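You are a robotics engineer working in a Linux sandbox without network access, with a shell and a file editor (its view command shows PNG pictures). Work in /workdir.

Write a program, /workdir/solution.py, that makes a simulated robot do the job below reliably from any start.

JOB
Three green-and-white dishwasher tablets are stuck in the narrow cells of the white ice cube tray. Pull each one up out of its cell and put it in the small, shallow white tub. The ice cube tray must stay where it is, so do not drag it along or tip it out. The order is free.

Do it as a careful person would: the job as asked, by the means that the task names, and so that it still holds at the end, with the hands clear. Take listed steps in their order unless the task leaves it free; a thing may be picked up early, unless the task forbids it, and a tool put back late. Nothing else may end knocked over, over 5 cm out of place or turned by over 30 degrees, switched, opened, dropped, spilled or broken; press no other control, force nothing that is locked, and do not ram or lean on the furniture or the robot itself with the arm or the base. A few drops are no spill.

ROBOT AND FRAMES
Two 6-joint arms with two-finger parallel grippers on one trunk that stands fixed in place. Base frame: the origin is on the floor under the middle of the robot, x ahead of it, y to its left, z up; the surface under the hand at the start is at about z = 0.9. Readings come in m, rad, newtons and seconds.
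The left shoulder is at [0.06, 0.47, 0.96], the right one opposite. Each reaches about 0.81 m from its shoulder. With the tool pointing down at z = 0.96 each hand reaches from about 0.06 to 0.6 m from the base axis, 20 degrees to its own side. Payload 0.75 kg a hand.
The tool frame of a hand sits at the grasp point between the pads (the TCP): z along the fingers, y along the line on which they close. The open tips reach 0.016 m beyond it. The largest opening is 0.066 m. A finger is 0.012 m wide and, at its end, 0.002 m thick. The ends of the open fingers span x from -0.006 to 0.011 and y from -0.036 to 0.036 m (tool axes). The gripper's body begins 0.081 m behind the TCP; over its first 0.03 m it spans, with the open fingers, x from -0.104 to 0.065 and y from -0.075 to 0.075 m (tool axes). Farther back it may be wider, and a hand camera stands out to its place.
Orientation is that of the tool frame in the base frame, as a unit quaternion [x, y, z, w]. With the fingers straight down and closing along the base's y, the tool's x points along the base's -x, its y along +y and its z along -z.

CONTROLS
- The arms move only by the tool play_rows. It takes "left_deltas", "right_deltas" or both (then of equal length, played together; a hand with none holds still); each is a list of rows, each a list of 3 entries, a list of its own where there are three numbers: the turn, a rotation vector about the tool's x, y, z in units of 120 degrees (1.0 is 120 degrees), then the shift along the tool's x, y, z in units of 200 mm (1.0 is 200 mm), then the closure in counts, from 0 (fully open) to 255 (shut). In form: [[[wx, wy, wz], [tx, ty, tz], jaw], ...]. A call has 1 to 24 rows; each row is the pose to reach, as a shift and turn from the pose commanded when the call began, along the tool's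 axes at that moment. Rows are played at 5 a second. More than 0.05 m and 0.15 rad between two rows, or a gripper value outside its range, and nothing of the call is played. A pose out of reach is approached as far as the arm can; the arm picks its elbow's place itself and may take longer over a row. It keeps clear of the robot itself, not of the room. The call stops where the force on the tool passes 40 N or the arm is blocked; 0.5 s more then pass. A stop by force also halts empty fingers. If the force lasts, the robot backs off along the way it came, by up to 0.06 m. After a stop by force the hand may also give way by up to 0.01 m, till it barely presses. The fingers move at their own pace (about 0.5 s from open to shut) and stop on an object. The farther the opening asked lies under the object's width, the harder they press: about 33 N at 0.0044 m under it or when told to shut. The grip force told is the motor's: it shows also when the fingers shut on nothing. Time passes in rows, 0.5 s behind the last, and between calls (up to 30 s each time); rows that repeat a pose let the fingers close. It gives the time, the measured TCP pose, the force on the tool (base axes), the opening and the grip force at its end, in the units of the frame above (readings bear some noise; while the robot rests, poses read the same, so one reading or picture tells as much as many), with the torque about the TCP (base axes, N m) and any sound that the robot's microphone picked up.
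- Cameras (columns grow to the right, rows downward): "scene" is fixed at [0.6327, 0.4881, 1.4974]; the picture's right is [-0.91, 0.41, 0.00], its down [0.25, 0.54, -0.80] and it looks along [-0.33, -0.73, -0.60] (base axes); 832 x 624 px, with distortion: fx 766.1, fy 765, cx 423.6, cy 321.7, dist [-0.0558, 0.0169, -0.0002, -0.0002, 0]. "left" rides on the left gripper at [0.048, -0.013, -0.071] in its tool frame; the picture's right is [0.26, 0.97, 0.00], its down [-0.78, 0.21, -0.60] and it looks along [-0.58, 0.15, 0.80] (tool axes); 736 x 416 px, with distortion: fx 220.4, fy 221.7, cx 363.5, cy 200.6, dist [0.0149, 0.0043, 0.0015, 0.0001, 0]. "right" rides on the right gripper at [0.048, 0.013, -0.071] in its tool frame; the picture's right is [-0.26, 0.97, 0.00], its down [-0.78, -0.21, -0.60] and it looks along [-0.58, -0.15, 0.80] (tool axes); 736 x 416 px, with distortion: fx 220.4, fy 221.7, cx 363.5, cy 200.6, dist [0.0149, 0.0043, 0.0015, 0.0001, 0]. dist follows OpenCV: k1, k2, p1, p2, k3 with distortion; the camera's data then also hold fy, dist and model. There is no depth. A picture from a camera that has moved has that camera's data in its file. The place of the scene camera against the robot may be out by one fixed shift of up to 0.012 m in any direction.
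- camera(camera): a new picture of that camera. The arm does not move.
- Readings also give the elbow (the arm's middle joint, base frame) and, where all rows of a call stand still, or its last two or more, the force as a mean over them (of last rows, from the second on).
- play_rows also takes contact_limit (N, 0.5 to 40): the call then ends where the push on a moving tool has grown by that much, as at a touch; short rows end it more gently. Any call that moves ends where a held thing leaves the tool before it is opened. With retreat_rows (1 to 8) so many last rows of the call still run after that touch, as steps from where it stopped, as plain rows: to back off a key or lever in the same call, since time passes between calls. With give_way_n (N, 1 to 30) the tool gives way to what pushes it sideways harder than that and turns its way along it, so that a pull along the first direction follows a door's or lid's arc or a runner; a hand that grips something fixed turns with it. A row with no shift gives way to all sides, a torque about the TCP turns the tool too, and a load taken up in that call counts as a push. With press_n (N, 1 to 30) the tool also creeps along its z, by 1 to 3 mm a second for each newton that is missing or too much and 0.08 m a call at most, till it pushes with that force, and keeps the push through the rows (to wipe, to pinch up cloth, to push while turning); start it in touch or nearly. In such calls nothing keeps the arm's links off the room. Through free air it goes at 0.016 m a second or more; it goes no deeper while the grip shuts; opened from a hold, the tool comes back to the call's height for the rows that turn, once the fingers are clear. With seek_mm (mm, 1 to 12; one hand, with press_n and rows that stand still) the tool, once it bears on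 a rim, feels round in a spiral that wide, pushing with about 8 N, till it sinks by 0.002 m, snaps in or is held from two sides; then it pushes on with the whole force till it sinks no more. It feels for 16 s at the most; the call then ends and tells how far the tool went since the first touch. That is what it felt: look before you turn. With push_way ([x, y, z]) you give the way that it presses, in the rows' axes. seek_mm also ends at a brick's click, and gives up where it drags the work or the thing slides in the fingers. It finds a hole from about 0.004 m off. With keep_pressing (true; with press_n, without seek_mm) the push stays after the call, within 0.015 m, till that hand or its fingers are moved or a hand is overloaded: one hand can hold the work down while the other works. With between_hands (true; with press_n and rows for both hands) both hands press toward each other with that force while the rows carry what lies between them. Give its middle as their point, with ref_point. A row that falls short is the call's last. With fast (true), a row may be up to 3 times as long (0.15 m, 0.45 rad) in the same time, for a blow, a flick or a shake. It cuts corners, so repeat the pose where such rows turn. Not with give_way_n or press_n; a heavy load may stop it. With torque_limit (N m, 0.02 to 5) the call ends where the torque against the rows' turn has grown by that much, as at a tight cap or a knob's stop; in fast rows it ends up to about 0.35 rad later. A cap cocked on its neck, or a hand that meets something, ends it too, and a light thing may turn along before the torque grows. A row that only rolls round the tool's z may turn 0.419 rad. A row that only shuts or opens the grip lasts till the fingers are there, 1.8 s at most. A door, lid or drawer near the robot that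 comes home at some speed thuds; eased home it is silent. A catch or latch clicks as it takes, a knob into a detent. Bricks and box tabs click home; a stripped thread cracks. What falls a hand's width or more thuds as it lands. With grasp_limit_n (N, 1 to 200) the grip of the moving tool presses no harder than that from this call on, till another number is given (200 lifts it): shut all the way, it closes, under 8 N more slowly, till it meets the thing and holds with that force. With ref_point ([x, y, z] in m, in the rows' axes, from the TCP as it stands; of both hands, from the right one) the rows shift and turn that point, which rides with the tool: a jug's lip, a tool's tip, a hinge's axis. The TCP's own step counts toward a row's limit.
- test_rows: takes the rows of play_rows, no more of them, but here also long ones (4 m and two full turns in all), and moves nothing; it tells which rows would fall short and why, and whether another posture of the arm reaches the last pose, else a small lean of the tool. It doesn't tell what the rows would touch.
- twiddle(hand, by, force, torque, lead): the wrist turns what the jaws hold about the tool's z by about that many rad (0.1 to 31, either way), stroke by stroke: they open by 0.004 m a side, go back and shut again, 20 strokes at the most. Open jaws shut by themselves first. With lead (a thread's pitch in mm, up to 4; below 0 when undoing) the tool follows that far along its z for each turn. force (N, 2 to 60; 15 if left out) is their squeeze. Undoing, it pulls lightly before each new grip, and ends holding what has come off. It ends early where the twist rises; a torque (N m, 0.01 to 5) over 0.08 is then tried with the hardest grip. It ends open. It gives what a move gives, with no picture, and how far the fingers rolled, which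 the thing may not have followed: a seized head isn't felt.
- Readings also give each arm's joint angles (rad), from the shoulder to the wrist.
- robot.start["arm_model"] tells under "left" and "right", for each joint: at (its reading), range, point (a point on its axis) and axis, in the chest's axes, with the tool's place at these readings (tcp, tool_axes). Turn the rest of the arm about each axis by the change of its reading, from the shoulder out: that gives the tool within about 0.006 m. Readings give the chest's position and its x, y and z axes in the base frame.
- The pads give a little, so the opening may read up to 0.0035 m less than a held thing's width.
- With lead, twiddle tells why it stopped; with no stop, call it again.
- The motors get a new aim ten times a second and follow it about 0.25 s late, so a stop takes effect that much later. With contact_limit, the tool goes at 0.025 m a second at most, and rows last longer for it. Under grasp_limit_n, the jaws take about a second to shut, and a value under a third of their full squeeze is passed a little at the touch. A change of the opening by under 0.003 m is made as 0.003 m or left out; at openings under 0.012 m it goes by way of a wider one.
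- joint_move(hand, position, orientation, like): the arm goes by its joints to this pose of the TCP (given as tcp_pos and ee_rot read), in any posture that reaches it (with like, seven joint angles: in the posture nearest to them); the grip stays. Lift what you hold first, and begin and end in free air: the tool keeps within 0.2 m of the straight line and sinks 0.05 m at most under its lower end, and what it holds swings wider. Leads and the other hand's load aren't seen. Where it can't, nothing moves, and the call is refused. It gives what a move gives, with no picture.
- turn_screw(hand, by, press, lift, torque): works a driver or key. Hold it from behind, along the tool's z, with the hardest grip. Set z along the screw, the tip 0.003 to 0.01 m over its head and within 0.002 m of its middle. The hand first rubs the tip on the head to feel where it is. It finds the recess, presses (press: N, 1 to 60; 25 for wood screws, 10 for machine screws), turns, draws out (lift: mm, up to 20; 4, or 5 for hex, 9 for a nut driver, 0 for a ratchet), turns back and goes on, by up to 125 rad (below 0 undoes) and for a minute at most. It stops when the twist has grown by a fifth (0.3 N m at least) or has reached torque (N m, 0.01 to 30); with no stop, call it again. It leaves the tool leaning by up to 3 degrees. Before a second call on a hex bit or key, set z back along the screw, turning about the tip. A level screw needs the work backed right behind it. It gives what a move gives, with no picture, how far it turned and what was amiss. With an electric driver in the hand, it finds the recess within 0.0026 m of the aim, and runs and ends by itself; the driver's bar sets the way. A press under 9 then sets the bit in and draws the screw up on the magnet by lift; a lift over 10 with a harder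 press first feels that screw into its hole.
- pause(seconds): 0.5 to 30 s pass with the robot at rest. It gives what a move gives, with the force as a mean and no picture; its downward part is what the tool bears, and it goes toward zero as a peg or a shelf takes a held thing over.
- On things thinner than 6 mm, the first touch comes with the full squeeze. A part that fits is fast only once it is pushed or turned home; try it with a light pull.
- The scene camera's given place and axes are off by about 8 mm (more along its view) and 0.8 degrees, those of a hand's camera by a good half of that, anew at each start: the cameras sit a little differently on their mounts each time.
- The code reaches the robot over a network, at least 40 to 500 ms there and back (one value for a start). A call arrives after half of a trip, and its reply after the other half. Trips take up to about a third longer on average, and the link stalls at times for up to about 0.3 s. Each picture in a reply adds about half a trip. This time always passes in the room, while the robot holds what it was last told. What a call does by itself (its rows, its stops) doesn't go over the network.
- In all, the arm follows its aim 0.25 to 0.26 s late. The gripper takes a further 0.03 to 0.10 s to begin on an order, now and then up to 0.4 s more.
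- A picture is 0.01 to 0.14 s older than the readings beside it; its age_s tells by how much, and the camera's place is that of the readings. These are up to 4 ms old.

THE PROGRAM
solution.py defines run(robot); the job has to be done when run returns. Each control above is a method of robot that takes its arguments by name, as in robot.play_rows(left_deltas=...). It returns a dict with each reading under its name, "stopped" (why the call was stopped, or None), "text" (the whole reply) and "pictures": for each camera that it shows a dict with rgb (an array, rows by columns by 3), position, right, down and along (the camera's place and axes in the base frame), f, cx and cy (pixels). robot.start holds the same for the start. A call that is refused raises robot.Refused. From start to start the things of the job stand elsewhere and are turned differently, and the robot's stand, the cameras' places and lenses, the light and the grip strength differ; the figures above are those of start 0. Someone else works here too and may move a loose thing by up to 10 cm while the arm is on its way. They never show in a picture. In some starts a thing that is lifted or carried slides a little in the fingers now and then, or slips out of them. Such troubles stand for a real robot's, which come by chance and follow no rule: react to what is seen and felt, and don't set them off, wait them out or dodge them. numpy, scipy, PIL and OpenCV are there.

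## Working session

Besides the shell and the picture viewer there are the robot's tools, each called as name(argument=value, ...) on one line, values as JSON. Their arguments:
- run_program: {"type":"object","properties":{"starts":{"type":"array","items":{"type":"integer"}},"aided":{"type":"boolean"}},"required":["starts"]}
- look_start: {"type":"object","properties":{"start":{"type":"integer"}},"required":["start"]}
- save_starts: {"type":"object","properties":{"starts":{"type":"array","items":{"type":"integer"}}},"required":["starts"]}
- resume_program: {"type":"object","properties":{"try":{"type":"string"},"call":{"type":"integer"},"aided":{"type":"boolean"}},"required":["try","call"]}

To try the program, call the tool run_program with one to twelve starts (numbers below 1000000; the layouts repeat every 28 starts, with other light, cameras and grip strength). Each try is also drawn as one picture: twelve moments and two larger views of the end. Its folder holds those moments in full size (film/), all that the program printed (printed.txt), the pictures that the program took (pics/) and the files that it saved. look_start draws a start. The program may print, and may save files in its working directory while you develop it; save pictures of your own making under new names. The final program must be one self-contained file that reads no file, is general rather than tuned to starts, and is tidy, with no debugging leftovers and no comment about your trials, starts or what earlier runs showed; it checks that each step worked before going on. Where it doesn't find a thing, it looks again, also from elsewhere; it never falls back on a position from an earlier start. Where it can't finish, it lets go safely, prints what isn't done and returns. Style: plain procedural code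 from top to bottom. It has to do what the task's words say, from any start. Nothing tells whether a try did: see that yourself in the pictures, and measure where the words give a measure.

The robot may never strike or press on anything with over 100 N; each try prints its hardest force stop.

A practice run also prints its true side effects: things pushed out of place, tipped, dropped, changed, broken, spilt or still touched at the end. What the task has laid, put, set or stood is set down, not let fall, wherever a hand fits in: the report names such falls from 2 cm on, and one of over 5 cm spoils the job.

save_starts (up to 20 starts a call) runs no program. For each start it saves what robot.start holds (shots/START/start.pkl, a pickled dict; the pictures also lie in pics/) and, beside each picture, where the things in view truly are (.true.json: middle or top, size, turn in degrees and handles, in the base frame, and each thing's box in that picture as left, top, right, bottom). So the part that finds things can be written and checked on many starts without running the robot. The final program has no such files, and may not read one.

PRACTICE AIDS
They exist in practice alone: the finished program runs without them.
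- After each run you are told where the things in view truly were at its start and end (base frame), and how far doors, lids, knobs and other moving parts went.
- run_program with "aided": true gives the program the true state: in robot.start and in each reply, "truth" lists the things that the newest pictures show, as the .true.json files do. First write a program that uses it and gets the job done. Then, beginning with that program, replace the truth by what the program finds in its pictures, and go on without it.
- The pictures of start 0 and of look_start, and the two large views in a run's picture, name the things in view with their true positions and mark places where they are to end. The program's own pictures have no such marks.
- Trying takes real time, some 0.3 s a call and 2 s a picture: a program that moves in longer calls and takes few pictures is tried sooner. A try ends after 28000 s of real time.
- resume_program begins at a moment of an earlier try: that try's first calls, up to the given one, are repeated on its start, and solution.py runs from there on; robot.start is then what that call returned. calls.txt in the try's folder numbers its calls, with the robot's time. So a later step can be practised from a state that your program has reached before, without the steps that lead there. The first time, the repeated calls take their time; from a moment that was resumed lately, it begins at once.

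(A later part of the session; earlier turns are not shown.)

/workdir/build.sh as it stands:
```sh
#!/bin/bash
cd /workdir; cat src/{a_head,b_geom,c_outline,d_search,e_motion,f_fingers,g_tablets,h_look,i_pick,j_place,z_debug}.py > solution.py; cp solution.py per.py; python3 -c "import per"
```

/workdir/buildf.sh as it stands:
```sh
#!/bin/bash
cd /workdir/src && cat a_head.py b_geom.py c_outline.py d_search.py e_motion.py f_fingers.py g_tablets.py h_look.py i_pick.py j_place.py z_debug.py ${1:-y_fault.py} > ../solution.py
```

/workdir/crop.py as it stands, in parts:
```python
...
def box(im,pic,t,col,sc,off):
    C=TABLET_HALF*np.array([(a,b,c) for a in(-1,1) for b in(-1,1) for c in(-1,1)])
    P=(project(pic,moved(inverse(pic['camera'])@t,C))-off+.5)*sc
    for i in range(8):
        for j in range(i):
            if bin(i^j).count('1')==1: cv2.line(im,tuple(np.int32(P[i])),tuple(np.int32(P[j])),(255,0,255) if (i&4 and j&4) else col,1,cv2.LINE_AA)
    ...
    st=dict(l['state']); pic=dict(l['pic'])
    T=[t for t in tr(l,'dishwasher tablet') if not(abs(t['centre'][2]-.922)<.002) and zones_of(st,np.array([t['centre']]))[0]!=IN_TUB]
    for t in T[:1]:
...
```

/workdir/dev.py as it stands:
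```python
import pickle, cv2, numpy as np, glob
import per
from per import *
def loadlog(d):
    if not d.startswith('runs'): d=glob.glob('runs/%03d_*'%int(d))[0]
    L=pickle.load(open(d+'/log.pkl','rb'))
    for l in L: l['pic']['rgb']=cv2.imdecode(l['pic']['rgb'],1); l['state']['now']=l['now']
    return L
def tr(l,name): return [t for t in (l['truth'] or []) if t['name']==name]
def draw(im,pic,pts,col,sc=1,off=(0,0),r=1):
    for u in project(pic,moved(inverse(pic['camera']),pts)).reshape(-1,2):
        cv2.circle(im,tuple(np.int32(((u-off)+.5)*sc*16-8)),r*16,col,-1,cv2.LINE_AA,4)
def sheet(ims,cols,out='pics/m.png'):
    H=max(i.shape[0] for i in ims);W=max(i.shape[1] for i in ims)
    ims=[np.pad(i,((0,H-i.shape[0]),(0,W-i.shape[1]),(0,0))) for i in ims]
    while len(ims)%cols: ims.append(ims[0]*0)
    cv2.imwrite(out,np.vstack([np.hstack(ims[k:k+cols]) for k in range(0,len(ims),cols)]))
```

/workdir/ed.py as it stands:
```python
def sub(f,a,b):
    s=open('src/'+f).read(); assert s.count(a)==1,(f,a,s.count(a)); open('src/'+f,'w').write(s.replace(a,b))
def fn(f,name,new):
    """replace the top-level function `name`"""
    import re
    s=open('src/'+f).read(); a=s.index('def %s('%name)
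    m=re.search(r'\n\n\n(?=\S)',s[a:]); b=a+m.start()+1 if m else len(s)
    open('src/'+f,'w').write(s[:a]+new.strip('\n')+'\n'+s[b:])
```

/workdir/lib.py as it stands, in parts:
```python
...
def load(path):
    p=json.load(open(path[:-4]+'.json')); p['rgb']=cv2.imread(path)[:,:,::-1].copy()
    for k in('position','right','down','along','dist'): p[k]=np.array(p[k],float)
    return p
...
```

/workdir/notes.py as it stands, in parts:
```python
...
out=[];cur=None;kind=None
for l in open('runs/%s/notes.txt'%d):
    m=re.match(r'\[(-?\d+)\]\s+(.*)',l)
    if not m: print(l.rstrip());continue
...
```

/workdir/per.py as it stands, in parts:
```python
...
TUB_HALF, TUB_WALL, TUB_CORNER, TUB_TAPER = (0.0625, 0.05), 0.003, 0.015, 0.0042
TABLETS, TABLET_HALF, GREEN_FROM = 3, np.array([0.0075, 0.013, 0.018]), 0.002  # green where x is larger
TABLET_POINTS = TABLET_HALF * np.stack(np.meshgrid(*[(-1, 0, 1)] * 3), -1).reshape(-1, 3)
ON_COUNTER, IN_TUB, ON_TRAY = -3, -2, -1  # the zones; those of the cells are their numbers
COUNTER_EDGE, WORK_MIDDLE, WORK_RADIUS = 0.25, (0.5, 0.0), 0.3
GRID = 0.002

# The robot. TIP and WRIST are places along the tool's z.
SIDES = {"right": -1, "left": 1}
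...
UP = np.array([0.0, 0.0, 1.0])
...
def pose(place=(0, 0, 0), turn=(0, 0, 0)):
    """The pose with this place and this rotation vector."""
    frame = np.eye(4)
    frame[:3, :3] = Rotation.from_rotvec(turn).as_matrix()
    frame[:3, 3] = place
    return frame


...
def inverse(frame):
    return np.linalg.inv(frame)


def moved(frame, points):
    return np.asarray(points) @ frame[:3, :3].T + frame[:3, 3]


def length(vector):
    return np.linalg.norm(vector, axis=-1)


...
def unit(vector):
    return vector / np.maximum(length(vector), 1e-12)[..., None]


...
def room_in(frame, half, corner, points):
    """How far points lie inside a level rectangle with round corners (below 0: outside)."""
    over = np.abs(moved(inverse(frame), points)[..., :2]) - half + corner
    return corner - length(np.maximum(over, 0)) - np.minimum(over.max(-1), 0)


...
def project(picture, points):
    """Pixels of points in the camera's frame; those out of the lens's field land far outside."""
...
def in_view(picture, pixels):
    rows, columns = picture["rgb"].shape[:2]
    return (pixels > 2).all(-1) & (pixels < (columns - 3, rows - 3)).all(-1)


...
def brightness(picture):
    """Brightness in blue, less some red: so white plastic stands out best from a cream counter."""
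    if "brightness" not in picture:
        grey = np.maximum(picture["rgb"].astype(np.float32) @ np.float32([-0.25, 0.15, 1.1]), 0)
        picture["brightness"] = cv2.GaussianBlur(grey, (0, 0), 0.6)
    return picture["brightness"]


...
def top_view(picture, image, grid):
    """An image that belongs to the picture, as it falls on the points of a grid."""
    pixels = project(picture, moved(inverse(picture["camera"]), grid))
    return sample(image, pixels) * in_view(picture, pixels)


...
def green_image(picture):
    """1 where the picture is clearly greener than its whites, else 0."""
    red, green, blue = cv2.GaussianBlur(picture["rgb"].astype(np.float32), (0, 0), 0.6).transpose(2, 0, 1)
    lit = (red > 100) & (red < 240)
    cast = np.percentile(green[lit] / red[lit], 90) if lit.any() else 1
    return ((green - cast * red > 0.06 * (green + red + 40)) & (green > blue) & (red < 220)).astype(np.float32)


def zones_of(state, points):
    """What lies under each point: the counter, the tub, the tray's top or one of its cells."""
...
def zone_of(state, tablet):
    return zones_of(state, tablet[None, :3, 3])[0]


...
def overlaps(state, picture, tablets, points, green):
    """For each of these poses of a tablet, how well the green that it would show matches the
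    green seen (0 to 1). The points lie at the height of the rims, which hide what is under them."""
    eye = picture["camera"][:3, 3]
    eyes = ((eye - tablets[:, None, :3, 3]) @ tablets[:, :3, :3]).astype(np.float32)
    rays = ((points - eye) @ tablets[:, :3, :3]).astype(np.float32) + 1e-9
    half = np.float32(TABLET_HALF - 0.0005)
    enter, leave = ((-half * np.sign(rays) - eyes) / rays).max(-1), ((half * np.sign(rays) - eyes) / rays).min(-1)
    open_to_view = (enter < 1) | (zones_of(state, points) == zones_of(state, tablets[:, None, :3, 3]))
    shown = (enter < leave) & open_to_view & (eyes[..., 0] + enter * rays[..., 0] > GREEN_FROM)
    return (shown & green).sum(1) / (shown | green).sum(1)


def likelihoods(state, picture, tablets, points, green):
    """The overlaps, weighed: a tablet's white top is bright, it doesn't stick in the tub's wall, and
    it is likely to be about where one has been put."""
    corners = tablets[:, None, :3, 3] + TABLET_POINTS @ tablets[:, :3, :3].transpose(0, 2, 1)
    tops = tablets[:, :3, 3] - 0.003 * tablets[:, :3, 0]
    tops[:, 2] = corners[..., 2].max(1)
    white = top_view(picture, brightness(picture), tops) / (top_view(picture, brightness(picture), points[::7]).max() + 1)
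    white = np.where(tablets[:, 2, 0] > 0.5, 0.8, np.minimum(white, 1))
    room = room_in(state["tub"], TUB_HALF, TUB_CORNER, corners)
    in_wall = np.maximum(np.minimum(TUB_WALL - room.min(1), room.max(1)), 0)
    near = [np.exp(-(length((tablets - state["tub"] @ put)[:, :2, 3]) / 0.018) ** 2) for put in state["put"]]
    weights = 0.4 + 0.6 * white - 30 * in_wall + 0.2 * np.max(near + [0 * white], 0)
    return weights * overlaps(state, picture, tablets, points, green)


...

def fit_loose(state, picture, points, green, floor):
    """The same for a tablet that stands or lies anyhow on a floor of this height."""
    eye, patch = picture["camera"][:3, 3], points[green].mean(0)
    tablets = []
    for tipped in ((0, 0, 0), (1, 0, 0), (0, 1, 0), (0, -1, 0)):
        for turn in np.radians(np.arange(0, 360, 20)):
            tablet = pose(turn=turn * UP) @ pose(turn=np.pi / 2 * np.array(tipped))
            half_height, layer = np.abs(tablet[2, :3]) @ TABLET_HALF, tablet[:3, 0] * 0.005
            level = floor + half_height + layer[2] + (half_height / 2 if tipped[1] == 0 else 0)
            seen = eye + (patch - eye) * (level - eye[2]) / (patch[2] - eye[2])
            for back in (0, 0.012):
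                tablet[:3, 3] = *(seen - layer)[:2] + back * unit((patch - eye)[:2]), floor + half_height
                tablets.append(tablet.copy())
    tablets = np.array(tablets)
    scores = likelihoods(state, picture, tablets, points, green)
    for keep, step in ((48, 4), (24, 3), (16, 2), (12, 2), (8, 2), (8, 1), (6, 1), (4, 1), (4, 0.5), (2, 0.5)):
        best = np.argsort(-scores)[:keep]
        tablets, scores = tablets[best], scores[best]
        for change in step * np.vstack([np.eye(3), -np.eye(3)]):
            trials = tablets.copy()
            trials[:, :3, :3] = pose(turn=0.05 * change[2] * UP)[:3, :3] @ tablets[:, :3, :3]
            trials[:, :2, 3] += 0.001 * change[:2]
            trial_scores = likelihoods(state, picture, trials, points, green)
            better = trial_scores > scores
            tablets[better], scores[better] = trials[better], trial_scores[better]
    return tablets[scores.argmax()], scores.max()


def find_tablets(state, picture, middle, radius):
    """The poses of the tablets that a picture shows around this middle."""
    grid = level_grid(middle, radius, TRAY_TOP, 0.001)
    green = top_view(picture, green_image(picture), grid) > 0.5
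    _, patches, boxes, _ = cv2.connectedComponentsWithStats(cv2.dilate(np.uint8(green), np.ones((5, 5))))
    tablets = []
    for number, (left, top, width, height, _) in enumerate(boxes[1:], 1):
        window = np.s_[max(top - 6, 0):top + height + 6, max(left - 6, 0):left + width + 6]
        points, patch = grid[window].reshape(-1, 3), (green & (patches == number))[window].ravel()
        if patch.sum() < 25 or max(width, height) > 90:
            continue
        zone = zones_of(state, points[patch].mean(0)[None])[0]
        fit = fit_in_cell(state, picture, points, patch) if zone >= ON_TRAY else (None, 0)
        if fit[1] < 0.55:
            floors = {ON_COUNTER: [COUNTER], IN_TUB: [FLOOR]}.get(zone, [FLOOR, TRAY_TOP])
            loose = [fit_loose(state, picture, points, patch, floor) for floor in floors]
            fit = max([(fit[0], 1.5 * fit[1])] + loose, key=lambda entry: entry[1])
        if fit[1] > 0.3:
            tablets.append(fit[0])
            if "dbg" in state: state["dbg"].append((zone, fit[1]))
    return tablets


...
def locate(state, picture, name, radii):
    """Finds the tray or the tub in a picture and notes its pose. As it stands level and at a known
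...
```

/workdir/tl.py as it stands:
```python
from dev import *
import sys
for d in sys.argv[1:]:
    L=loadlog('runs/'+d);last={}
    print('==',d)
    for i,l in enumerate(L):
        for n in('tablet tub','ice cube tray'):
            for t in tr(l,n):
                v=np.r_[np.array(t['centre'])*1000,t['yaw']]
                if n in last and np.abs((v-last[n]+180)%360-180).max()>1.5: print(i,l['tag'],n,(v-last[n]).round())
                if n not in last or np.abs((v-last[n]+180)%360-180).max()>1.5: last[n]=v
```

View /workdir/pics/m.png

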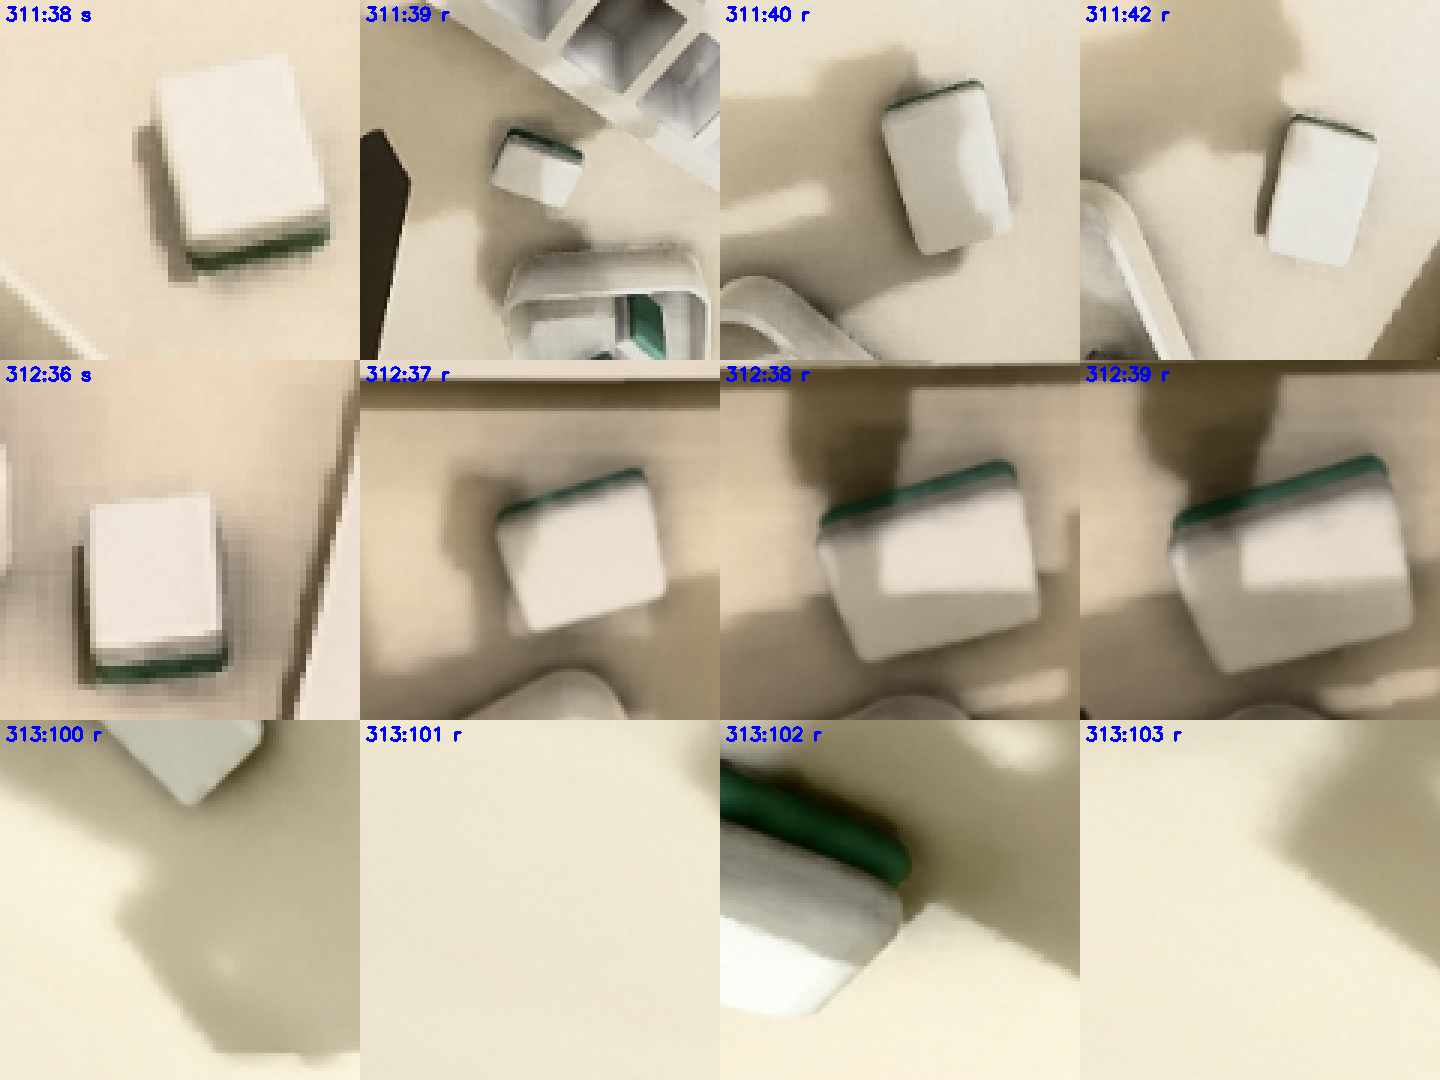

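```bash
cd /workdir && cat > brief.py <<'EOF'
"""python3 brief.py RUN: one line per attempt"""
from dev import *
import sys,re
for d in sys.argv[1:]:
    L=loadlog('runs/'+d);print('==',d);out=''
    for l in open('runs/%s/notes.txt'%d):
        m=re.match(r'\[(-?\d+)\]\s+(.*)',l)
        if not m: out+=l;continue
        i=int(m[1]);t=re.sub(r'\s+',' ',m[2]).replace('[ ','[').replace(' ]',']');w=t.split()
        if w[0]=='attempt':
            p=np.array([float(x) for x in t.split('[')[1].split(']')[0].split()])
            T=min(tr(L[i],'dishwasher tablet'),key=lambda e:length(1000*np.array(e['centre'])-p),default=None)
            out+='\n[%d] %s %s %s'%(i,w[1],w[2][0],p.round())+(' true %s tilt %d:'%((1000*np.array(T['centre'])).round(),T['tilt']) if T else '')
        elif w[0]=='close': out+=' c%s'%w[1]+('w%d'%(1000*float(w[-1])) if w[1]=='0' else '')
        elif w[0]=='shut': out+=' [%d]shut %.1f'%(i,1000*float(w[1]))
        elif w[0] in('FAULT','STOPPED','TEXT'): out+=' '+t[:22]
        elif w[0] in('lift','line','still','release'): out+=' '+w[0]
        elif w[0]=='counted': out+=' counted '+w[1]
        elif w[0]=='survey' and w[1]!='scene': out+=' sv-'+w[1][0]
    print(out)
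EOF
python brief.py 018_start310 018_start313 018_start314 018_start315 018_start312; python tl.py 018_start310 018_start315 018_start314
```

```text
== 018_start310

[0] 0 r [375. -50. 922.] true [374. -57. 922.] tilt 90: c0w15 c1 c2 c3 [5]shut 14.0 lift FAULT drop 0.536
[7] 1 r [ 326. -100.  922.] true [ 325. -108.  922.] tilt 90: c0w15 c1 c2 c3 [11]shut 14.0 lift release line still counted 1
[19] 2 l [424.  -1. 922.] true [422.  -8. 922.] tilt 90: c0w15 c1 c2 c3 [24]shut 14.3 lift FAULT drop 0.534
[26] 3 r [466. -32. 918.] true [465. -37. 918.] tilt 90: c0w15 c1 c2 c3 [30]shut 14.0 release line still counted 2
[37] 4 r [500. -26. 913.] true [498. -31. 913.] tilt 90: c0w15 c1 c2 [40]shut 17.5 STOPPED call 299 stopp
[41] 5 r [498. -27. 913.] true [497. -33. 913.] tilt 93: c0w15 c1 c2 c3 [45]shut 17.1 release
[70] 6 r [ 402. -133.  913.] true [ 402. -139.  913.] tilt 90: c0w15 c1 c2 c3 [74]shut 17.8 release
[99] 7 r [ 403. -138.  913.] true [ 403. -143.  913.] tilt 90: c0w15 c1 c2 c3 [103]shut 17.8 release
[128] 8 r [ 401. -137.  913.] true [ 401. -143.  913.] tilt 90: c0w15 c1 c2 c3 [132]shut 17.8 release
== 018_start313

[0] 0 r [324.  27. 922.] true [328.  22. 922.] tilt 90: c0w15 c1 c2 c3 c4 [6]shut 14.0 lift FAULT drop 0.656
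[8] 1 r [346. -41. 922.] true [349. -46. 922.] tilt 90: c0w15 c1 c2 c3 c4 [13]shut 14.0 lift release line still counted 1
[21] 2 r [ 368. -107.  922.] true [ 370. -112.  922.] tilt 90: c0w15 c1 c2 c3 c4 [26]shut 14.0 lift FAULT drop 0.205
[28] 3 r [436. -97. 908.] true [ 438. -100.  907.] tilt 180: c0w15 c1 c2 c3 c4 c5 c6 c7 c8 c9 c10 c11 c12 c13
[48] 4 r [435. -97. 908.] true [ 438. -100.  907.] tilt 180: c0w15 c1 c2
[55] 5 r [436. -97. 908.] true [ 438. -100.  907.] tilt 180: c0w15 c1 c2 c3 c4 c5 c6 c7 c8 c9 c10 c11 c12 c13
[75] 6 r [436. -97. 908.] true [ 438. -100.  907.] tilt 180: c0w15 c1 c2 c3 c4 c5 c6 c7 c8 c9 c10 c11 c12 c13
[95] 7 r [435. -97. 908.] true [ 438. -100.  907.] tilt 180: c0w15 c1 c2 c3 c4 c5 c6 c7 c8 c9 c10 c11 c12 c13
[115] 8 r [436. -98. 908.] true [ 438. -100.  907.] tilt 180: c0w15 c1 c2 c3 c4 c5 c6 c7 c8 c9 c10 c11 c12 c13
== 018_start314

[0] 0 r [305.  -8. 922.] true [303.  -9. 922.] tilt 90: c0w15 c1 c2 c3 [5]shut 14.0 lift FAULT drop 0.134
[7] 1 r [342.  -8. 922.] true [342. -11. 926.] tilt 91: c0w15 c1 c2 c3 [11]shut 14.0 lift release line still counted 1
[19] 2 r [308. -84. 922.] true [305. -85. 922.] tilt 90: c0w15 c1 c2 c3 [23]shut 14.0 lift FAULT drop 0.149
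[25] 3 r [342. -86. 922.] true [340. -87. 922.] tilt 90: c0w15 c1 c2 c3 [29]shut 14.0 lift release line still counted 2
[37] 4 r [ 309. -157.  922.] true [ 307. -158.  922.] tilt 90: c0w15 c1 c2 c3 [41]shut 14.4 lift release line still counted 3
== 018_start315

[0] 0 r [328.  25. 922.] true [317.  36. 922.] tilt 90: c0w15 c1 c2 c3 [5]shut 14.2 lift FAULT drop 0.444
[7] 1 r [357. -38. 922.] true [345. -28. 922.] tilt 90: c0w15 c1 c2 c3 [11]shut 14.2 lift release line still counted 1
[19] 2 r [406. -57. 922.] true [396. -47. 922.] tilt 90: c0w15 c1 c2 c3 [23]shut 14.2 lift FAULT drop 0.75
[25] 3 r [ 385. -103.  922.] true [374. -94. 922.] tilt 90: c0w15 c1 c2 c3 [29]shut 14.2 lift release line still counted 2
[37] 4 r [475. -96. 913.] true [463. -87. 913.] tilt 90: c0w36 c1 c2 c3 c4 c5 c6 [44]shut 35.5 release line release line release line release
[57] 5 r [487. -31. 913.] true [476. -22. 913.] tilt 90: c0w36 c1 c2 c3 c4 c5 c6 c7 c8 c9 c10 c11 c12 c13
[73] 6 r [487. -31. 913.] true [476. -22. 913.] tilt 90: c0w36 c1 c2 c3 c4 c5 c6 c7 c8 c9 c10 c11 c12 c13
[89] 7 r [487. -31. 913.] true [476. -22. 913.] tilt 90: c0w36 c1 c2 c3 c4 c5 c6 c7 c8 c9 c10 c11 c12 c13
[105] 8 r [487. -31. 913.] true [476. -22. 913.] tilt 90: c0w36 c1 c2 c3 c4 c5 c6 c7 c8 c9 c10 c11 c12 c13
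== 018_start312

[0] 0 r [381. -67. 922.] true [377. -79. 922.] tilt 90: c0w15 c1 c2 c3 [5]shut 14.0 lift FAULT drop 0.654
[7] 1 r [487. -63. 908.] true [486. -77. 907.] tilt 180: c0w36 c1 c2
[11] 2 r [485. -63. 908.] true [486. -77. 907.] tilt 180: c0w36 c1 c2
[15] 3 r [492. -62. 908.] true [486. -77. 907.] tilt 180: c0w36 c1 c2
[19] 4 r [492. -62. 908.] true [486. -77. 907.] tilt 180: c0w36 c1 c2
[23] 5 r [387.   3. 922.] true [383.  -8. 922.] tilt 90: c0w15 c1 c2 c3 c4 [28]shut 14.0 lift release line still counted 1
[36] 6 r [492. -62. 908.] true [486. -77. 907.] tilt 180: c0w36 c1 c2
[40] 7 r [494. -62. 908.] true [486. -77. 907.] tilt 180: c0w36 c1 c2
[44] 8 r [497. -61. 908.] true [486. -77. 907.] tilt 180: c0w36 c1
== 018_start310
26 survey tablet tub [2. 0. 0. 0.]
30 sight_tablet ice cube tray [ 2. -6. 23.  5.]
31 sight_tub ice cube tray [ -7.   4. -23.   2.]
41 survey tablet tub [-12.  -2.   0.   1.]
46 sight_tub tablet tub [-22. -82.  98. -57.]
48 sight_tub tablet tub [16. 15. 18.  0.]
50 sight_tub tablet tub [-55. -49.  -5.  -1.]
52 sight_tub tablet tub [ 65.  61. -12.   1.]
54 sight_tub tablet tub [-21. -22. -22.   0.]
56 sight_tub tablet tub [10.  9. 30.  0.]
58 sight_tub tablet tub [-53. -50.   5.   0.]
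60 sight_tub tablet tub [ 66.  61. -12.   0.]
62 sight_tub tablet tub [-21. -20. -14.   0.]
64 sight_tub tablet tub [ 8.  9. 19.  0.]
66 sight_tub tablet tub [-54. -48.   3.   0.]
68 sight_tub tablet tub [67. 60. -8.  0.]
70 survey tablet tub [-120.  -97.  -96.    3.]
75 sight_tub tablet tub [90. 61. 94. -4.]
77 sight_tub tablet tub [18. 16.  8.  0.]
79 sight_tub tablet tub [-53. -48.   4.   0.]
81 sight_tub tablet tub [61. 58. -9.  0.]
83 sight_tub tablet tub [-22. -21. -13.   0.]
85 sight_tub tablet tub [10.  7. 28.  0.]
87 sight_tub tablet tub [-50. -46.   4.   0.]
89 sight_tub tablet tub [ 65.  59. -20.   0.]
91 sight_tub tablet tub [-23. -19. -11.   0.]
93 sight_tub tablet tub [ 8.  8. 29.  0.]
95 sight_tub tablet tub [-52. -49.   2.   0.]
97 sight_tub tablet tub [ 67.  61. -20.   0.]
99 survey tablet tub [-117.  -90.  -96.    5.]
104 sight_tub tablet tub [85. 65. 94. -5.]
106 sight_tub tablet tub [22. 17.  4.  0.]
108 sight_tub tablet tub [-59. -53.   5.   0.]
110 sight_tub tablet tub [70. 64. -9.  0.]
112 sight_tub tablet tub [-27. -23. -16.   0.]
114 sight_tub tablet tub [10.  7. 38.  0.]
116 sight_tub tablet tub [-52. -47.  -9.   0.]
118 sight_tub tablet tub [ 67.  60. -15.   0.]
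120 sight_tub tablet tub [-25. -20. -12.   0.]
122 sight_tub tablet tub [ 9.  8. 39.  0.]
124 sight_tub tablet tub [-51. -48. -15.   0.]
126 sight_tub tablet tub [ 68.  61. -11.   0.]
128 survey tablet tub [-120.  -90.  -93.    6.]
133 sight_tub tablet tub [89. 66. 95. -6.]
135 sight_tub tablet tub [18. 15.  4.  0.]
137 sight_tub tablet tub [-56. -52.   4.   0.]
139 sight_tub tablet tub [68. 61. -9.  0.]
141 sight_tub tablet tub [-26. -24. -11.   0.]
143 sight_tub tablet tub [10. 10. 36.  0.]
145 sight_tub tablet tub [-53. -44. -18.   0.]
147 sight_tub tablet tub [69. 59. -6.  0.]
149 sight_tub tablet tub [-25. -25. -12.   0.]
151 sight_tub tablet tub [10. 10. 36.  0.]
153 sight_tub tablet tub [-53. -46. -17.   0.]
155 sight_tub tablet tub [65. 61. -8.  0.]
157 survey tablet tub [-115.  -91.  -94.    6.]
== 018_start315
30 pull_out ice cube tray [-1. -2.  0.  0.]
41 sight_tablet ice cube tray [-9.  0.  0. -5.]
44 sight_tablet tablet tub [ 3. -1.  0.  0.]
53 sight_tub tablet tub [-2. -1.  0.  0.]
== 018_start314
6 pull_out ice cube tray [ 0. -4.  0.  0.]
12 pull_out ice cube tray [ 0. -3.  0.  0.]
30 pull_out ice cube tray [-1. -2.  0.  0.]
42 pull_out ice cube tray [-1. -4.  0.  0.]
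```

```bash
cd /workdir && ./build.sh && cp -r src src_018 && cat intub.py loose.py | head -60; python - <<'EOF'
import pickle,numpy as np
s=pickle.load(open('shots/0/start.pkl','rb'))
for h in('left','right'):
    m=s['arm_model'][h]
    print(h,[ (np.round(j['range'],2).tolist()) for j in (m['joints'] if isinstance(m,dict) and 'joints' in m else m)] )
EOF
```

```text
from dev import *
import sys
for d in sys.argv[1:]:
    L=loadlog('runs/'+d);o=d+':'
    for i,l in enumerate(L[:-1]):
        st=L[i+1]['state']
        if l['tag'] not in('deliver','survey') or not st['in_tub']: continue
        tub=tr(l,'tablet tub');tabs=tr(l,'dishwasher tablet')
        if not tub or not tabs: continue
        c=np.array(tub[0]['centre']);rel=[np.array(t['centre'])-c for t in tabs]
        es=[min(length((st['tub'][:3,:3]@t[:3,3]-r)[:2]) for r in rel) for t in st['in_tub']]
        dy=(np.degrees(np.arctan2(st['tub'][1,0],st['tub'][0,0]))-tub[0]['yaw']+90)%180-90
        o+=' %d%s(%.0f):'%(i,l['cam'][0],dy)+','.join('%.0f'%(1000*e) for e in es)
    print(o)
"""re-run find_tablets on logged pictures that show tablets in the tub, with the true tub pose"""
from dev import *
import sys
def tp(t): return pose(t['centre'],np.radians(t['yaw'])*UP)
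for d in sys.argv[1:]:
    L=loadlog('runs/'+d);o=d+':'
    for i,l in enumerate(L[:-1]):
        if l['tag'] not in('deliver','survey'): continue
        st=dict(l['state']); pic=dict(l['pic']); st.setdefault('put',st['in_tub'] if l['tag']=='deliver' else [])
        if 'tub' not in st or not locate(st,pic,'tub',(0,0.04)): continue
        tub=tr(l,'tablet tub');tabs=tr(l,'dishwasher tablet')
        if not tub: continue
        c=np.array(tub[0]['centre']);rel=[np.array(t['centre'])-c for t in tabs]
        st['dbg']=[]
        F=find_tablets(st,pic,st['tub'][:3,3],0.085)
        e=[]
        for f,(z,s) in zip(F,st['dbg']):
            r=f[:3,3]-st['tub'][:3,3]
            k=int(np.argmin([length((r-q)[:2]) for q in rel]))
            e.append('%.0f[z%.0f/%.0f s%.2f]'%(1000*length((r-rel[k])[:2]),1000*f[2,3]-900,1000*tabs[k]['centre'][2]-900,s))
        if e:o+='\n  %d%s '%(i,l['cam'][0])+' '.join(e)
    print(o)Traceback (most recent call last):
  File "<stdin>", line 5, in <module>
TypeError: string indices must be integers, not 'str'
```

```bash
cd /workdir && python - <<'EOF'
import pickle,numpy as np
s=pickle.load(open('shots/0/start.pkl','rb'))
print(str(s['arm_model']['right'])[:1100])
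EOF
cat > mkset.py <<'EOF'
"""collects pictures with loose tablets (on the counter) and pictures with tablets in the tub"""
from dev import *
import sys
out=[]
for d in sorted(glob.glob('runs/01[6-9]_*')+glob.glob('runs/02*')):
    if 'start310' in d and '018' in d: lim=45
    else: lim=200
    try: L=loadlog(d)
    except Exception: continue
    seen=set()
    for i,l in enumerate(L[:min(lim,len(L)-1)]):
        if l['tag'] not in('deliver','survey','sight_tablet','look_from'): continue
        st=dict(l['state']);nx=L[i+1]['state'];pic=dict(l['pic'])
        if 'tub' not in st: continue
        if l['tag']=='deliver':
            if not locate(st,pic,'tub',(0,0.04)): continue
        elif l['cam']=='scene':
            if not(locate(st,pic,'tray',(0,)) and locate(st,pic,'tub',(0,))): continue
        tabs=tr(l,'dishwasher tablet');tub=tr(l,'tablet tub');tray=tr(l,'ice cube tray')
        if not tub: continue
        off=st['tub'][:3,3]-tub[0]['centre'];off[2]=0
        T=[(np.array(t['centre'])+off,t['yaw'],t['tilt'],zones_of(st,np.array([t['centre']])+off)[0]) for t in tabs]
        loose=[t for t in T if t[3]==ON_COUNTER];intub=[t for t in T if t[3]==IN_TUB]
        key=(l['tag'],l['cam'],tuple(np.round(pic['camera'][:3,3]/0.008)),len(intub))
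        if key in seen: continue
        seen.add(key)
        kind='loose' if loose else 'tub' if intub and l['tag'] in('deliver','survey') else None
        if kind=='tub' and not('016' in d or '017' in d): kind=None
        if kind:
            pic.pop('brightness',None);pic['rgb']=cv2.imencode('.png',pic['rgb'])[1]
            out.append(dict(name='%s:%d'%(d[5:],i),kind=kind,tag=l['tag'],st=st,pic=pic,T=T))
pickle.dump(out,open('looseset.pkl','wb'));print(sum(o['kind']=='loose' for o in out),sum(o['kind']=='tub' for o in out))
EOF
python mkset.py
```

```text
{'at': [0.85591, -0.04276, 0.0, 1.41337, 0.0, 1.78093, 0.85329], 'range': [[-3.05433, 3.05433], [-1.81514, 1.22173], [0.0, 0.0], [0.03491, 3.10669], [-3.05433, 3.05433], [-1.8326, 2.19911], [-3.05433, 3.05433]], 'point': [[0.06, -0.47, -0.048], [0.06, -0.47, 0.0], [0.06, -0.47, 0.0], [0.0906, -0.4348, 0.3023], [0.2191, -0.2867, 0.342], [0.2833, -0.2127, 0.3619], [0.2827, -0.2135, 0.2572]], 'axis': [[0.0, 0.0, 1.0], [-0.7551, 0.6556, 0.0], [0.0, 0.0, 0.0], [-0.7551, 0.6556, 0.0], [0.6425, 0.7401, 0.1989], [-0.7551, 0.6556, -0.0001], [-0.0064, -0.0075, -1.0]], 'slides': [False, False, False, False, False, False, False], 'tcp': [0.2821, -0.2142, 0.1622], 'tool_axes': [[-1.0, -0.0017, 0.0056], [-0.0018, 1.0, -0.0075], [-0.0056, -0.0075, -1.0]]}
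169 95
```

```bash
cd /workdir && cat ed.py && python - <<'EOF'
from ed import *
sub('a_head.py','''TABLET_POINTS = TABLET_HALF * np.stack(np.meshgrid(*[(-1, 0, 1)] * 3), -1).reshape(-1, 3)
''','''TABLET_POINTS = TABLET_HALF * np.stack(np.meshgrid(*[(-1, 0, 1)] * 3), -1).reshape(-1, 3)
WHITE_MIDDLE, WHITE_HALF = (GREEN_FROM - TABLET_HALF[0]) / 2, TABLET_HALF - ((TABLET_HALF[0] - GREEN_FROM) / 2, 0, 0)
''')
sub('g_tablets.py','''    return (shown & green).sum(1) / (shown | green).sum(1)
''','''    return ((shown & green).sum(1) + 8) / ((shown | green).sum(1) + 8)
''')
fn('g_tablets.py','likelihoods','''def top_contrasts(picture, tablets):
    """For each of these poses, how well the white part of the top face stands out all round (-1 to 1)."""
    ring = np.array([(side, along)[::flip] for side in (-1, 1) for along in (-0.7, -0.25, 0.25, 0.7) for flip in (1, -1)])
    order = np.argsort(np.abs(tablets[:, 2, :3]), 1)
    level_axes = np.take_along_axis(tablets[:, :3, :3], order[:, None, :2], 2).transpose(0, 2, 1)
    half = WHITE_HALF[order][:, None]
    middle = (tablets[:, :3, 3] + WHITE_MIDDLE * tablets[:, :3, 0])[:, None] + half[..., 2:] * UP
    inner, outer = (top_view(picture, brightness(picture), middle + (ring * half[..., :2] + rim * np.trunc(ring)) @ level_axes)
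                    for rim in (-0.0018, 0.0018))
    return np.tanh((inner - outer) / (0.1 * (inner + 20))).mean(1)


def likelihoods(state, picture, tablets, points, green):
    """How well each pose explains the green and the white top seen. A tablet doesn't stick in the tub's
    wall, and it is likely to be about where one has been put."""
    overlap = overlaps(state, picture, tablets, points, green)
    contrast = np.where(tablets[:, 2, 0] > 0.5, overlap, top_contrasts(picture, tablets))
    corners = tablets[:, None, :3, 3] + TABLET_POINTS @ tablets[:, :3, :3].transpose(0, 2, 1)
    room = room_in(state["tub"], TUB_HALF, TUB_CORNER, corners)
    in_wall = np.maximum(np.minimum(TUB_WALL - room.min(1), room.max(1)), 0)
    near = [np.exp(-(length((tablets - state["tub"] @ put)[:, :2, 3]) / 0.018) ** 2) for put in state["put"]]
    return (overlap + MIX) / (1 + MIX) * (0.5 + 0.5 * contrast - 30 * in_wall + 0.15 * np.max(near + [0 * overlap], 0))
''')
fn('g_tablets.py','fit_loose','''def loose_guesses(picture, patch, floor):
    """Poses in which a tablet that stands or lies on a floor of this height has its green at this point."""
    eye, tablets = picture["camera"][:3, 3], []
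    for tipped in ((0, 0, 0), (1, 0, 0), (0, 1, 0), (0, -1, 0)):
        for turn in np.radians(np.arange(0, 360, 15)):
            tablet = pose(turn=turn * UP) @ pose(turn=np.pi / 2 * np.array(tipped))
            half_height, layer = np.abs(tablet[2, :3]) @ TABLET_HALF, tablet[:3, 0] * 0.005
            level = floor + half_height + layer[2] + (half_height / 2 if tipped[1] == 0 else 0)
            seen = eye + (patch - eye) * (level - eye[2]) / (patch[2] - eye[2])
            for back in (0, 0.015):
                tablet[:3, 3] = *(seen - layer)[:2] + back * unit((patch - eye)[:2]), floor + half_height
                tablets.append(tablet.copy())
    return np.array(tablets)


def fit_loose(state, picture, tablets, points, green):
    """Slides and turns the best of these guesses till one is the likeliest. Returns it and its likelihood."""
    scores = likelihoods(state, picture, tablets, points, green)
    for keep, step in ((64, 4), (32, 3), (16, 2), (12, 2), (8, 2), (8, 1), (6, 1), (4, 1), (4, 0.5), (2, 0.5)):
        best = np.argsort(-scores)[:keep]
        tablets, scores = tablets[best], scores[best]
        for change in step * np.vstack([np.eye(3), -np.eye(3)]):
            trials = tablets.copy()
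            trials[:, :3, :3] = pose(turn=0.05 * change[2] * UP)[:3, :3] @ tablets[:, :3, :3]
            trials[:, :2, 3] += 0.001 * change[:2]
            trial_scores = likelihoods(state, picture, trials, points, green)
            better = trial_scores > scores
            tablets[better], scores[better] = trials[better], trial_scores[better]
    return tablets[scores.argmax()], scores.max()
''')
sub('g_tablets.py','''            loose = [fit_loose(state, picture, points, patch, floor) for floor in floors]
''','''            guesses = [loose_guesses(picture, points[patch].mean(0), floor) for floor in floors]
            loose = [fit_loose(state, picture, guess, points, patch) for guess in guesses]
''')
sub('g_tablets.py','state["dbg"].append((zone, fit[1]))','state["dbg"].append((zone, fit[1]))')
sub('a_head.py','GRID = 0.002\n','GRID = 0.002\nMIX = 0.0\n')
EOF
./build.sh; cat > evl.py <<'EOF'
from dev import *
import sys,time
S=pickle.load(open('looseset.pkl','rb'))
if len(sys.argv)>2 and sys.argv[2][0]!='-': per.MIX=float(sys.argv[2])
res=[];bad=[];t0=time.time()
for o in S:
    if o['kind']!=sys.argv[1]: continue
    st=dict(o['st'],dbg=[]);pic=dict(o['pic']);pic['rgb']=cv2.imdecode(pic['rgb'],1)
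    Z=ON_COUNTER if o['kind']=='loose' else IN_TUB
    F=[]
    for t in (o['T'] if Z==ON_COUNTER else [(st['tub'][:3,3],0,0,IN_TUB)]):
        if t[3]==Z: F+=find_tablets(st,pic,t[0],0.07 if Z==ON_COUNTER else 0.085)
    if Z==ON_COUNTER:
        for t in o['T']:
            if t[3]!=Z: continue
            u=project(pic,moved(inverse(pic['camera']),t[0]))
            if not in_view(pic,u) or brightness(pic)[int(u[1]),int(u[0])]<45 and t[2]>100: continue
            k=min(range(len(F)),key=lambda k:length(F[k][:2,3]-t[0][:2]),default=None)
            if k is None or length(F[k][:2,3]-t[0][:2])>0.03: res.append('miss');bad.append('%s%s miss z%d'%(o['name'][9:],pic['source'][0],1000*t[0][2]-900));continue
            e=1000*length(F[k][:2,3]-t[0][:2]);ok=abs(F[k][2,3]-t[0][2])<0.002
            res.append('ok' if ok and e<8 else 'off' if ok else 'type')
            if res[-1]!='ok' or '-v' in sys.argv: bad.append('%s%s %.0f z%d/%d s%.2f'%(o['name'][9:],pic['source'][0],e,1000*F[k][2,3]-900,1000*t[0][2]-900,st['dbg'][k][1]))
    else:
        T=[t for t in o['T'] if t[3]==Z]
        res.append('count=' if len(F)==len(T) else 'count<' if len(F)<len(T) else 'count>')
        if len(F)>len(T): bad.append(o['name']+' over')
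        for f in F:
            e=1000*min(length(f[:2,3]-t[0][:2]) for t in T);res.append('e<5' if e<5 else 'e<10' if e<10 else 'big')
            if zone_of(st,f)!=IN_TUB: res.append('outside');bad.append(o['name']+' outside')
print({k:res.count(k) for k in sorted(set(res))},'%.0fs'%(time.time()-t0));print('; '.join(bad)[:2500])
EOF
python evl.py loose & python evl.py tub; wait; cp per.py per_new.py; cat src_018/{a_head,b_geom,c_outline,d_search,e_motion,f_fingers,g_tablets,h_look,i_pick,j_place,z_debug}.py > per.py; echo OLD; python evl.py loose | head -1 & python evl.py tub; wait; ./build.sh
```

```text
def sub(f,a,b):
    s=open('src/'+f).read(); assert s.count(a)==1,(f,a,s.count(a)); open('src/'+f,'w').write(s.replace(a,b))
def fn(f,name,new):
    """replace the top-level function `name`"""
    import re
    s=open('src/'+f).read(); a=s.index('def %s('%name)
    m=re.search(r'\n\n\n(?=\S)',s[a:]); b=a+m.start()+1 if m else len(s)
    open('src/'+f,'w').write(s[:a]+new.strip('\n')+'\n'+s[b:])
{'big': 4, 'count<': 7, 'count=': 88, 'e<10': 10, 'e<5': 150} 98s

{'miss': 37, 'off': 44, 'ok': 80, 'type': 7} 111s
310:8r 13 z18/18 s0.74; 310:10r 17 z7/18 s0.50; 310:11r 12 z7/18 s0.48; 310:20l 11 z18/18 s0.65; 310:21l 5 z7/18 s0.69; 310:30r 5 z7/13 s0.31; 310:38r 9 z13/13 s0.90; 310:41s 9 z13/13 s0.72; 311:9r 11 z7/7 s0.48; 311:27r 8 z7/7 s0.50; 311:38s miss z7; 311:40r miss z7; 311:41r miss z7; 311:42r miss z7; 311:43r miss z7; 311:44r miss z7; 311:50r miss z7; 311:51r miss z7; 311:57r miss z7; 311:58r miss z7; 311:62r miss z7; 311:63r miss z7; 311:70r miss z7; 312:24r miss z7; 312:35r miss z7; 313:8s miss z18; 313:9r 9 z18/18 s0.81; 313:10r 8 z18/18 s0.86; 313:11r 9 z18/18 s0.81; 313:21s miss z18; 313:22r 15 z18/18 s0.72; 313:23r miss z18; 313:24r miss z18; 313:25r miss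 z18; 313:29r miss z7; 313:29r miss z18; 313:30r miss z7; 313:30r miss z18; 313:31r miss z7; 313:31r 9 z7/18 s0.74; 313:32r 8 z7/7 s0.68; 313:33r 12 z18/18 s0.35; 313:34r 9 z18/18 s0.59; 313:35r 10 z18/18 s0.50; 313:36r 13 z18/18 s0.46; 313:37r 11 z18/18 s0.66; 313:40r 8 z18/18 s0.58; 313:42r 9 z18/18 s0.55; 313:47r 10 z18/18 s0.66; 313:49r miss z7; 313:49r miss z18; 313:53r 9 z18/18 s0.43; 313:54r miss z18; 313:58r miss z7; 313:58r 11 z18/18 s0.78; 313:59r 13 z7/7 s0.72; 313:60r miss z7; 313:60r 10 z18/18 s0.49; 313:62r 10 z18/18 s0.59; 313:63r 13 z18/18 s0.53; 313:65r 9 z18/18 s0.63; 313:68r 10 z18/18 s0.58; 313:70r 11 z18/18 s0.59; 313:72r 9 z18/18 s0.50; 313:74r miss z18; 313:79r 10 z7/7 s0.65; 313:80r miss z7; 313:80r 10 z18/18 s0.48; 313:82r 9 z18/18 s0.66; 313:93r 8 z18/18 s0.59; 313:99r 9 z7/7 s0.68; 313:102r 13 z18/18 s0.42; 313:103r 9 z18/18 s0.64; 313:105r 13 z18/18 s0.47; 313:108r 14 z18/18 s0.49; 313:116r miss z7; 313:116r miss z18; 313:120r miss z7; 313:120r 11 z18/18 s0.46; 313:123r 10 z18/18 s0.45; 313:124r 14 z18/18 s0.40; 313:126r 9 z18/18 s0.53; 313:127r 15 z18/18 s0.48; 313:128r 10 z18/18 s0.56; 315:29r 12 z7/13 s0.35; 315:36r 6 z18/13 s0.62; 315:62r miss z13; 315:71r miss z13
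OLD
{'big': 12, 'count<': 7, 'count=': 88, 'e<10': 14, 'e<5': 138} 87s

{'miss': 38, 'off': 42, 'ok': 82, 'type': 6} 99s
```

```bash
cd /workdir && cat > vset.py <<'EOF'
from dev import *
from crop import box
import sys
S={o['name'][9:]:o for o in pickle.load(open('looseset.pkl','rb')) if o['kind']=='loose'}
ims=[]
for a in sys.argv[1:]:
    n,z=a.split('/');o=S[n];st=dict(o['st'],dbg=[]);pic=dict(o['pic']);pic['rgb']=cv2.imdecode(pic['rgb'],1)
    t=min(o['T'],key=lambda t:abs(1000*t[0][2]-900-float(z))+100*(t[3]!=ON_COUNTER))
    c=project(pic,moved(inverse(pic['camera']),t[0]));d=length(pic['camera'][:3,3]-t[0])
    R=30 if d/pic['f']>.0007 else 50 if d/pic['f']>.00045 else 75;sc=300//(2*R)
    off=np.int32(np.clip(c-R,0,np.array(pic['rgb'].shape[1::-1])-2*R))
    cr=lambda x:cv2.resize(x[off[1]:off[1]+2*R,off[0]:off[0]+2*R],None,fx=sc,fy=sc,interpolation=cv2.INTER_NEAREST)
    im=cr(pic['rgb'][...,::-1].copy())
    cs,_=cv2.findContours(cr(np.uint8(green_image(pic))),cv2.RETR_LIST,cv2.CHAIN_APPROX_NONE);cv2.drawContours(im,cs,-1,(0,255,255),1)
    for f in find_tablets(st,pic,t[0],0.07): box(im,pic,f,(0,0,255),sc,off)
    cv2.putText(im,a+pic['source'][0]+' '+','.join('%.2f'%s for _,s in st['dbg']),(5,20),0,.55,(255,0,0),2);ims.append(im)
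sheet(ims,5)
EOF
python vset.py 310:10/18 310:21/18 310:30/13 311:9/7 311:38/7 311:40/7 311:43/7 312:24/7 313:8/18 313:23/18 313:29/7 313:29/18 313:31/18 313:36/18 313:59/7 313:60/7 313:102/7 315:36/13 315:62/13 315:71/13
```

```text
(no output)
```

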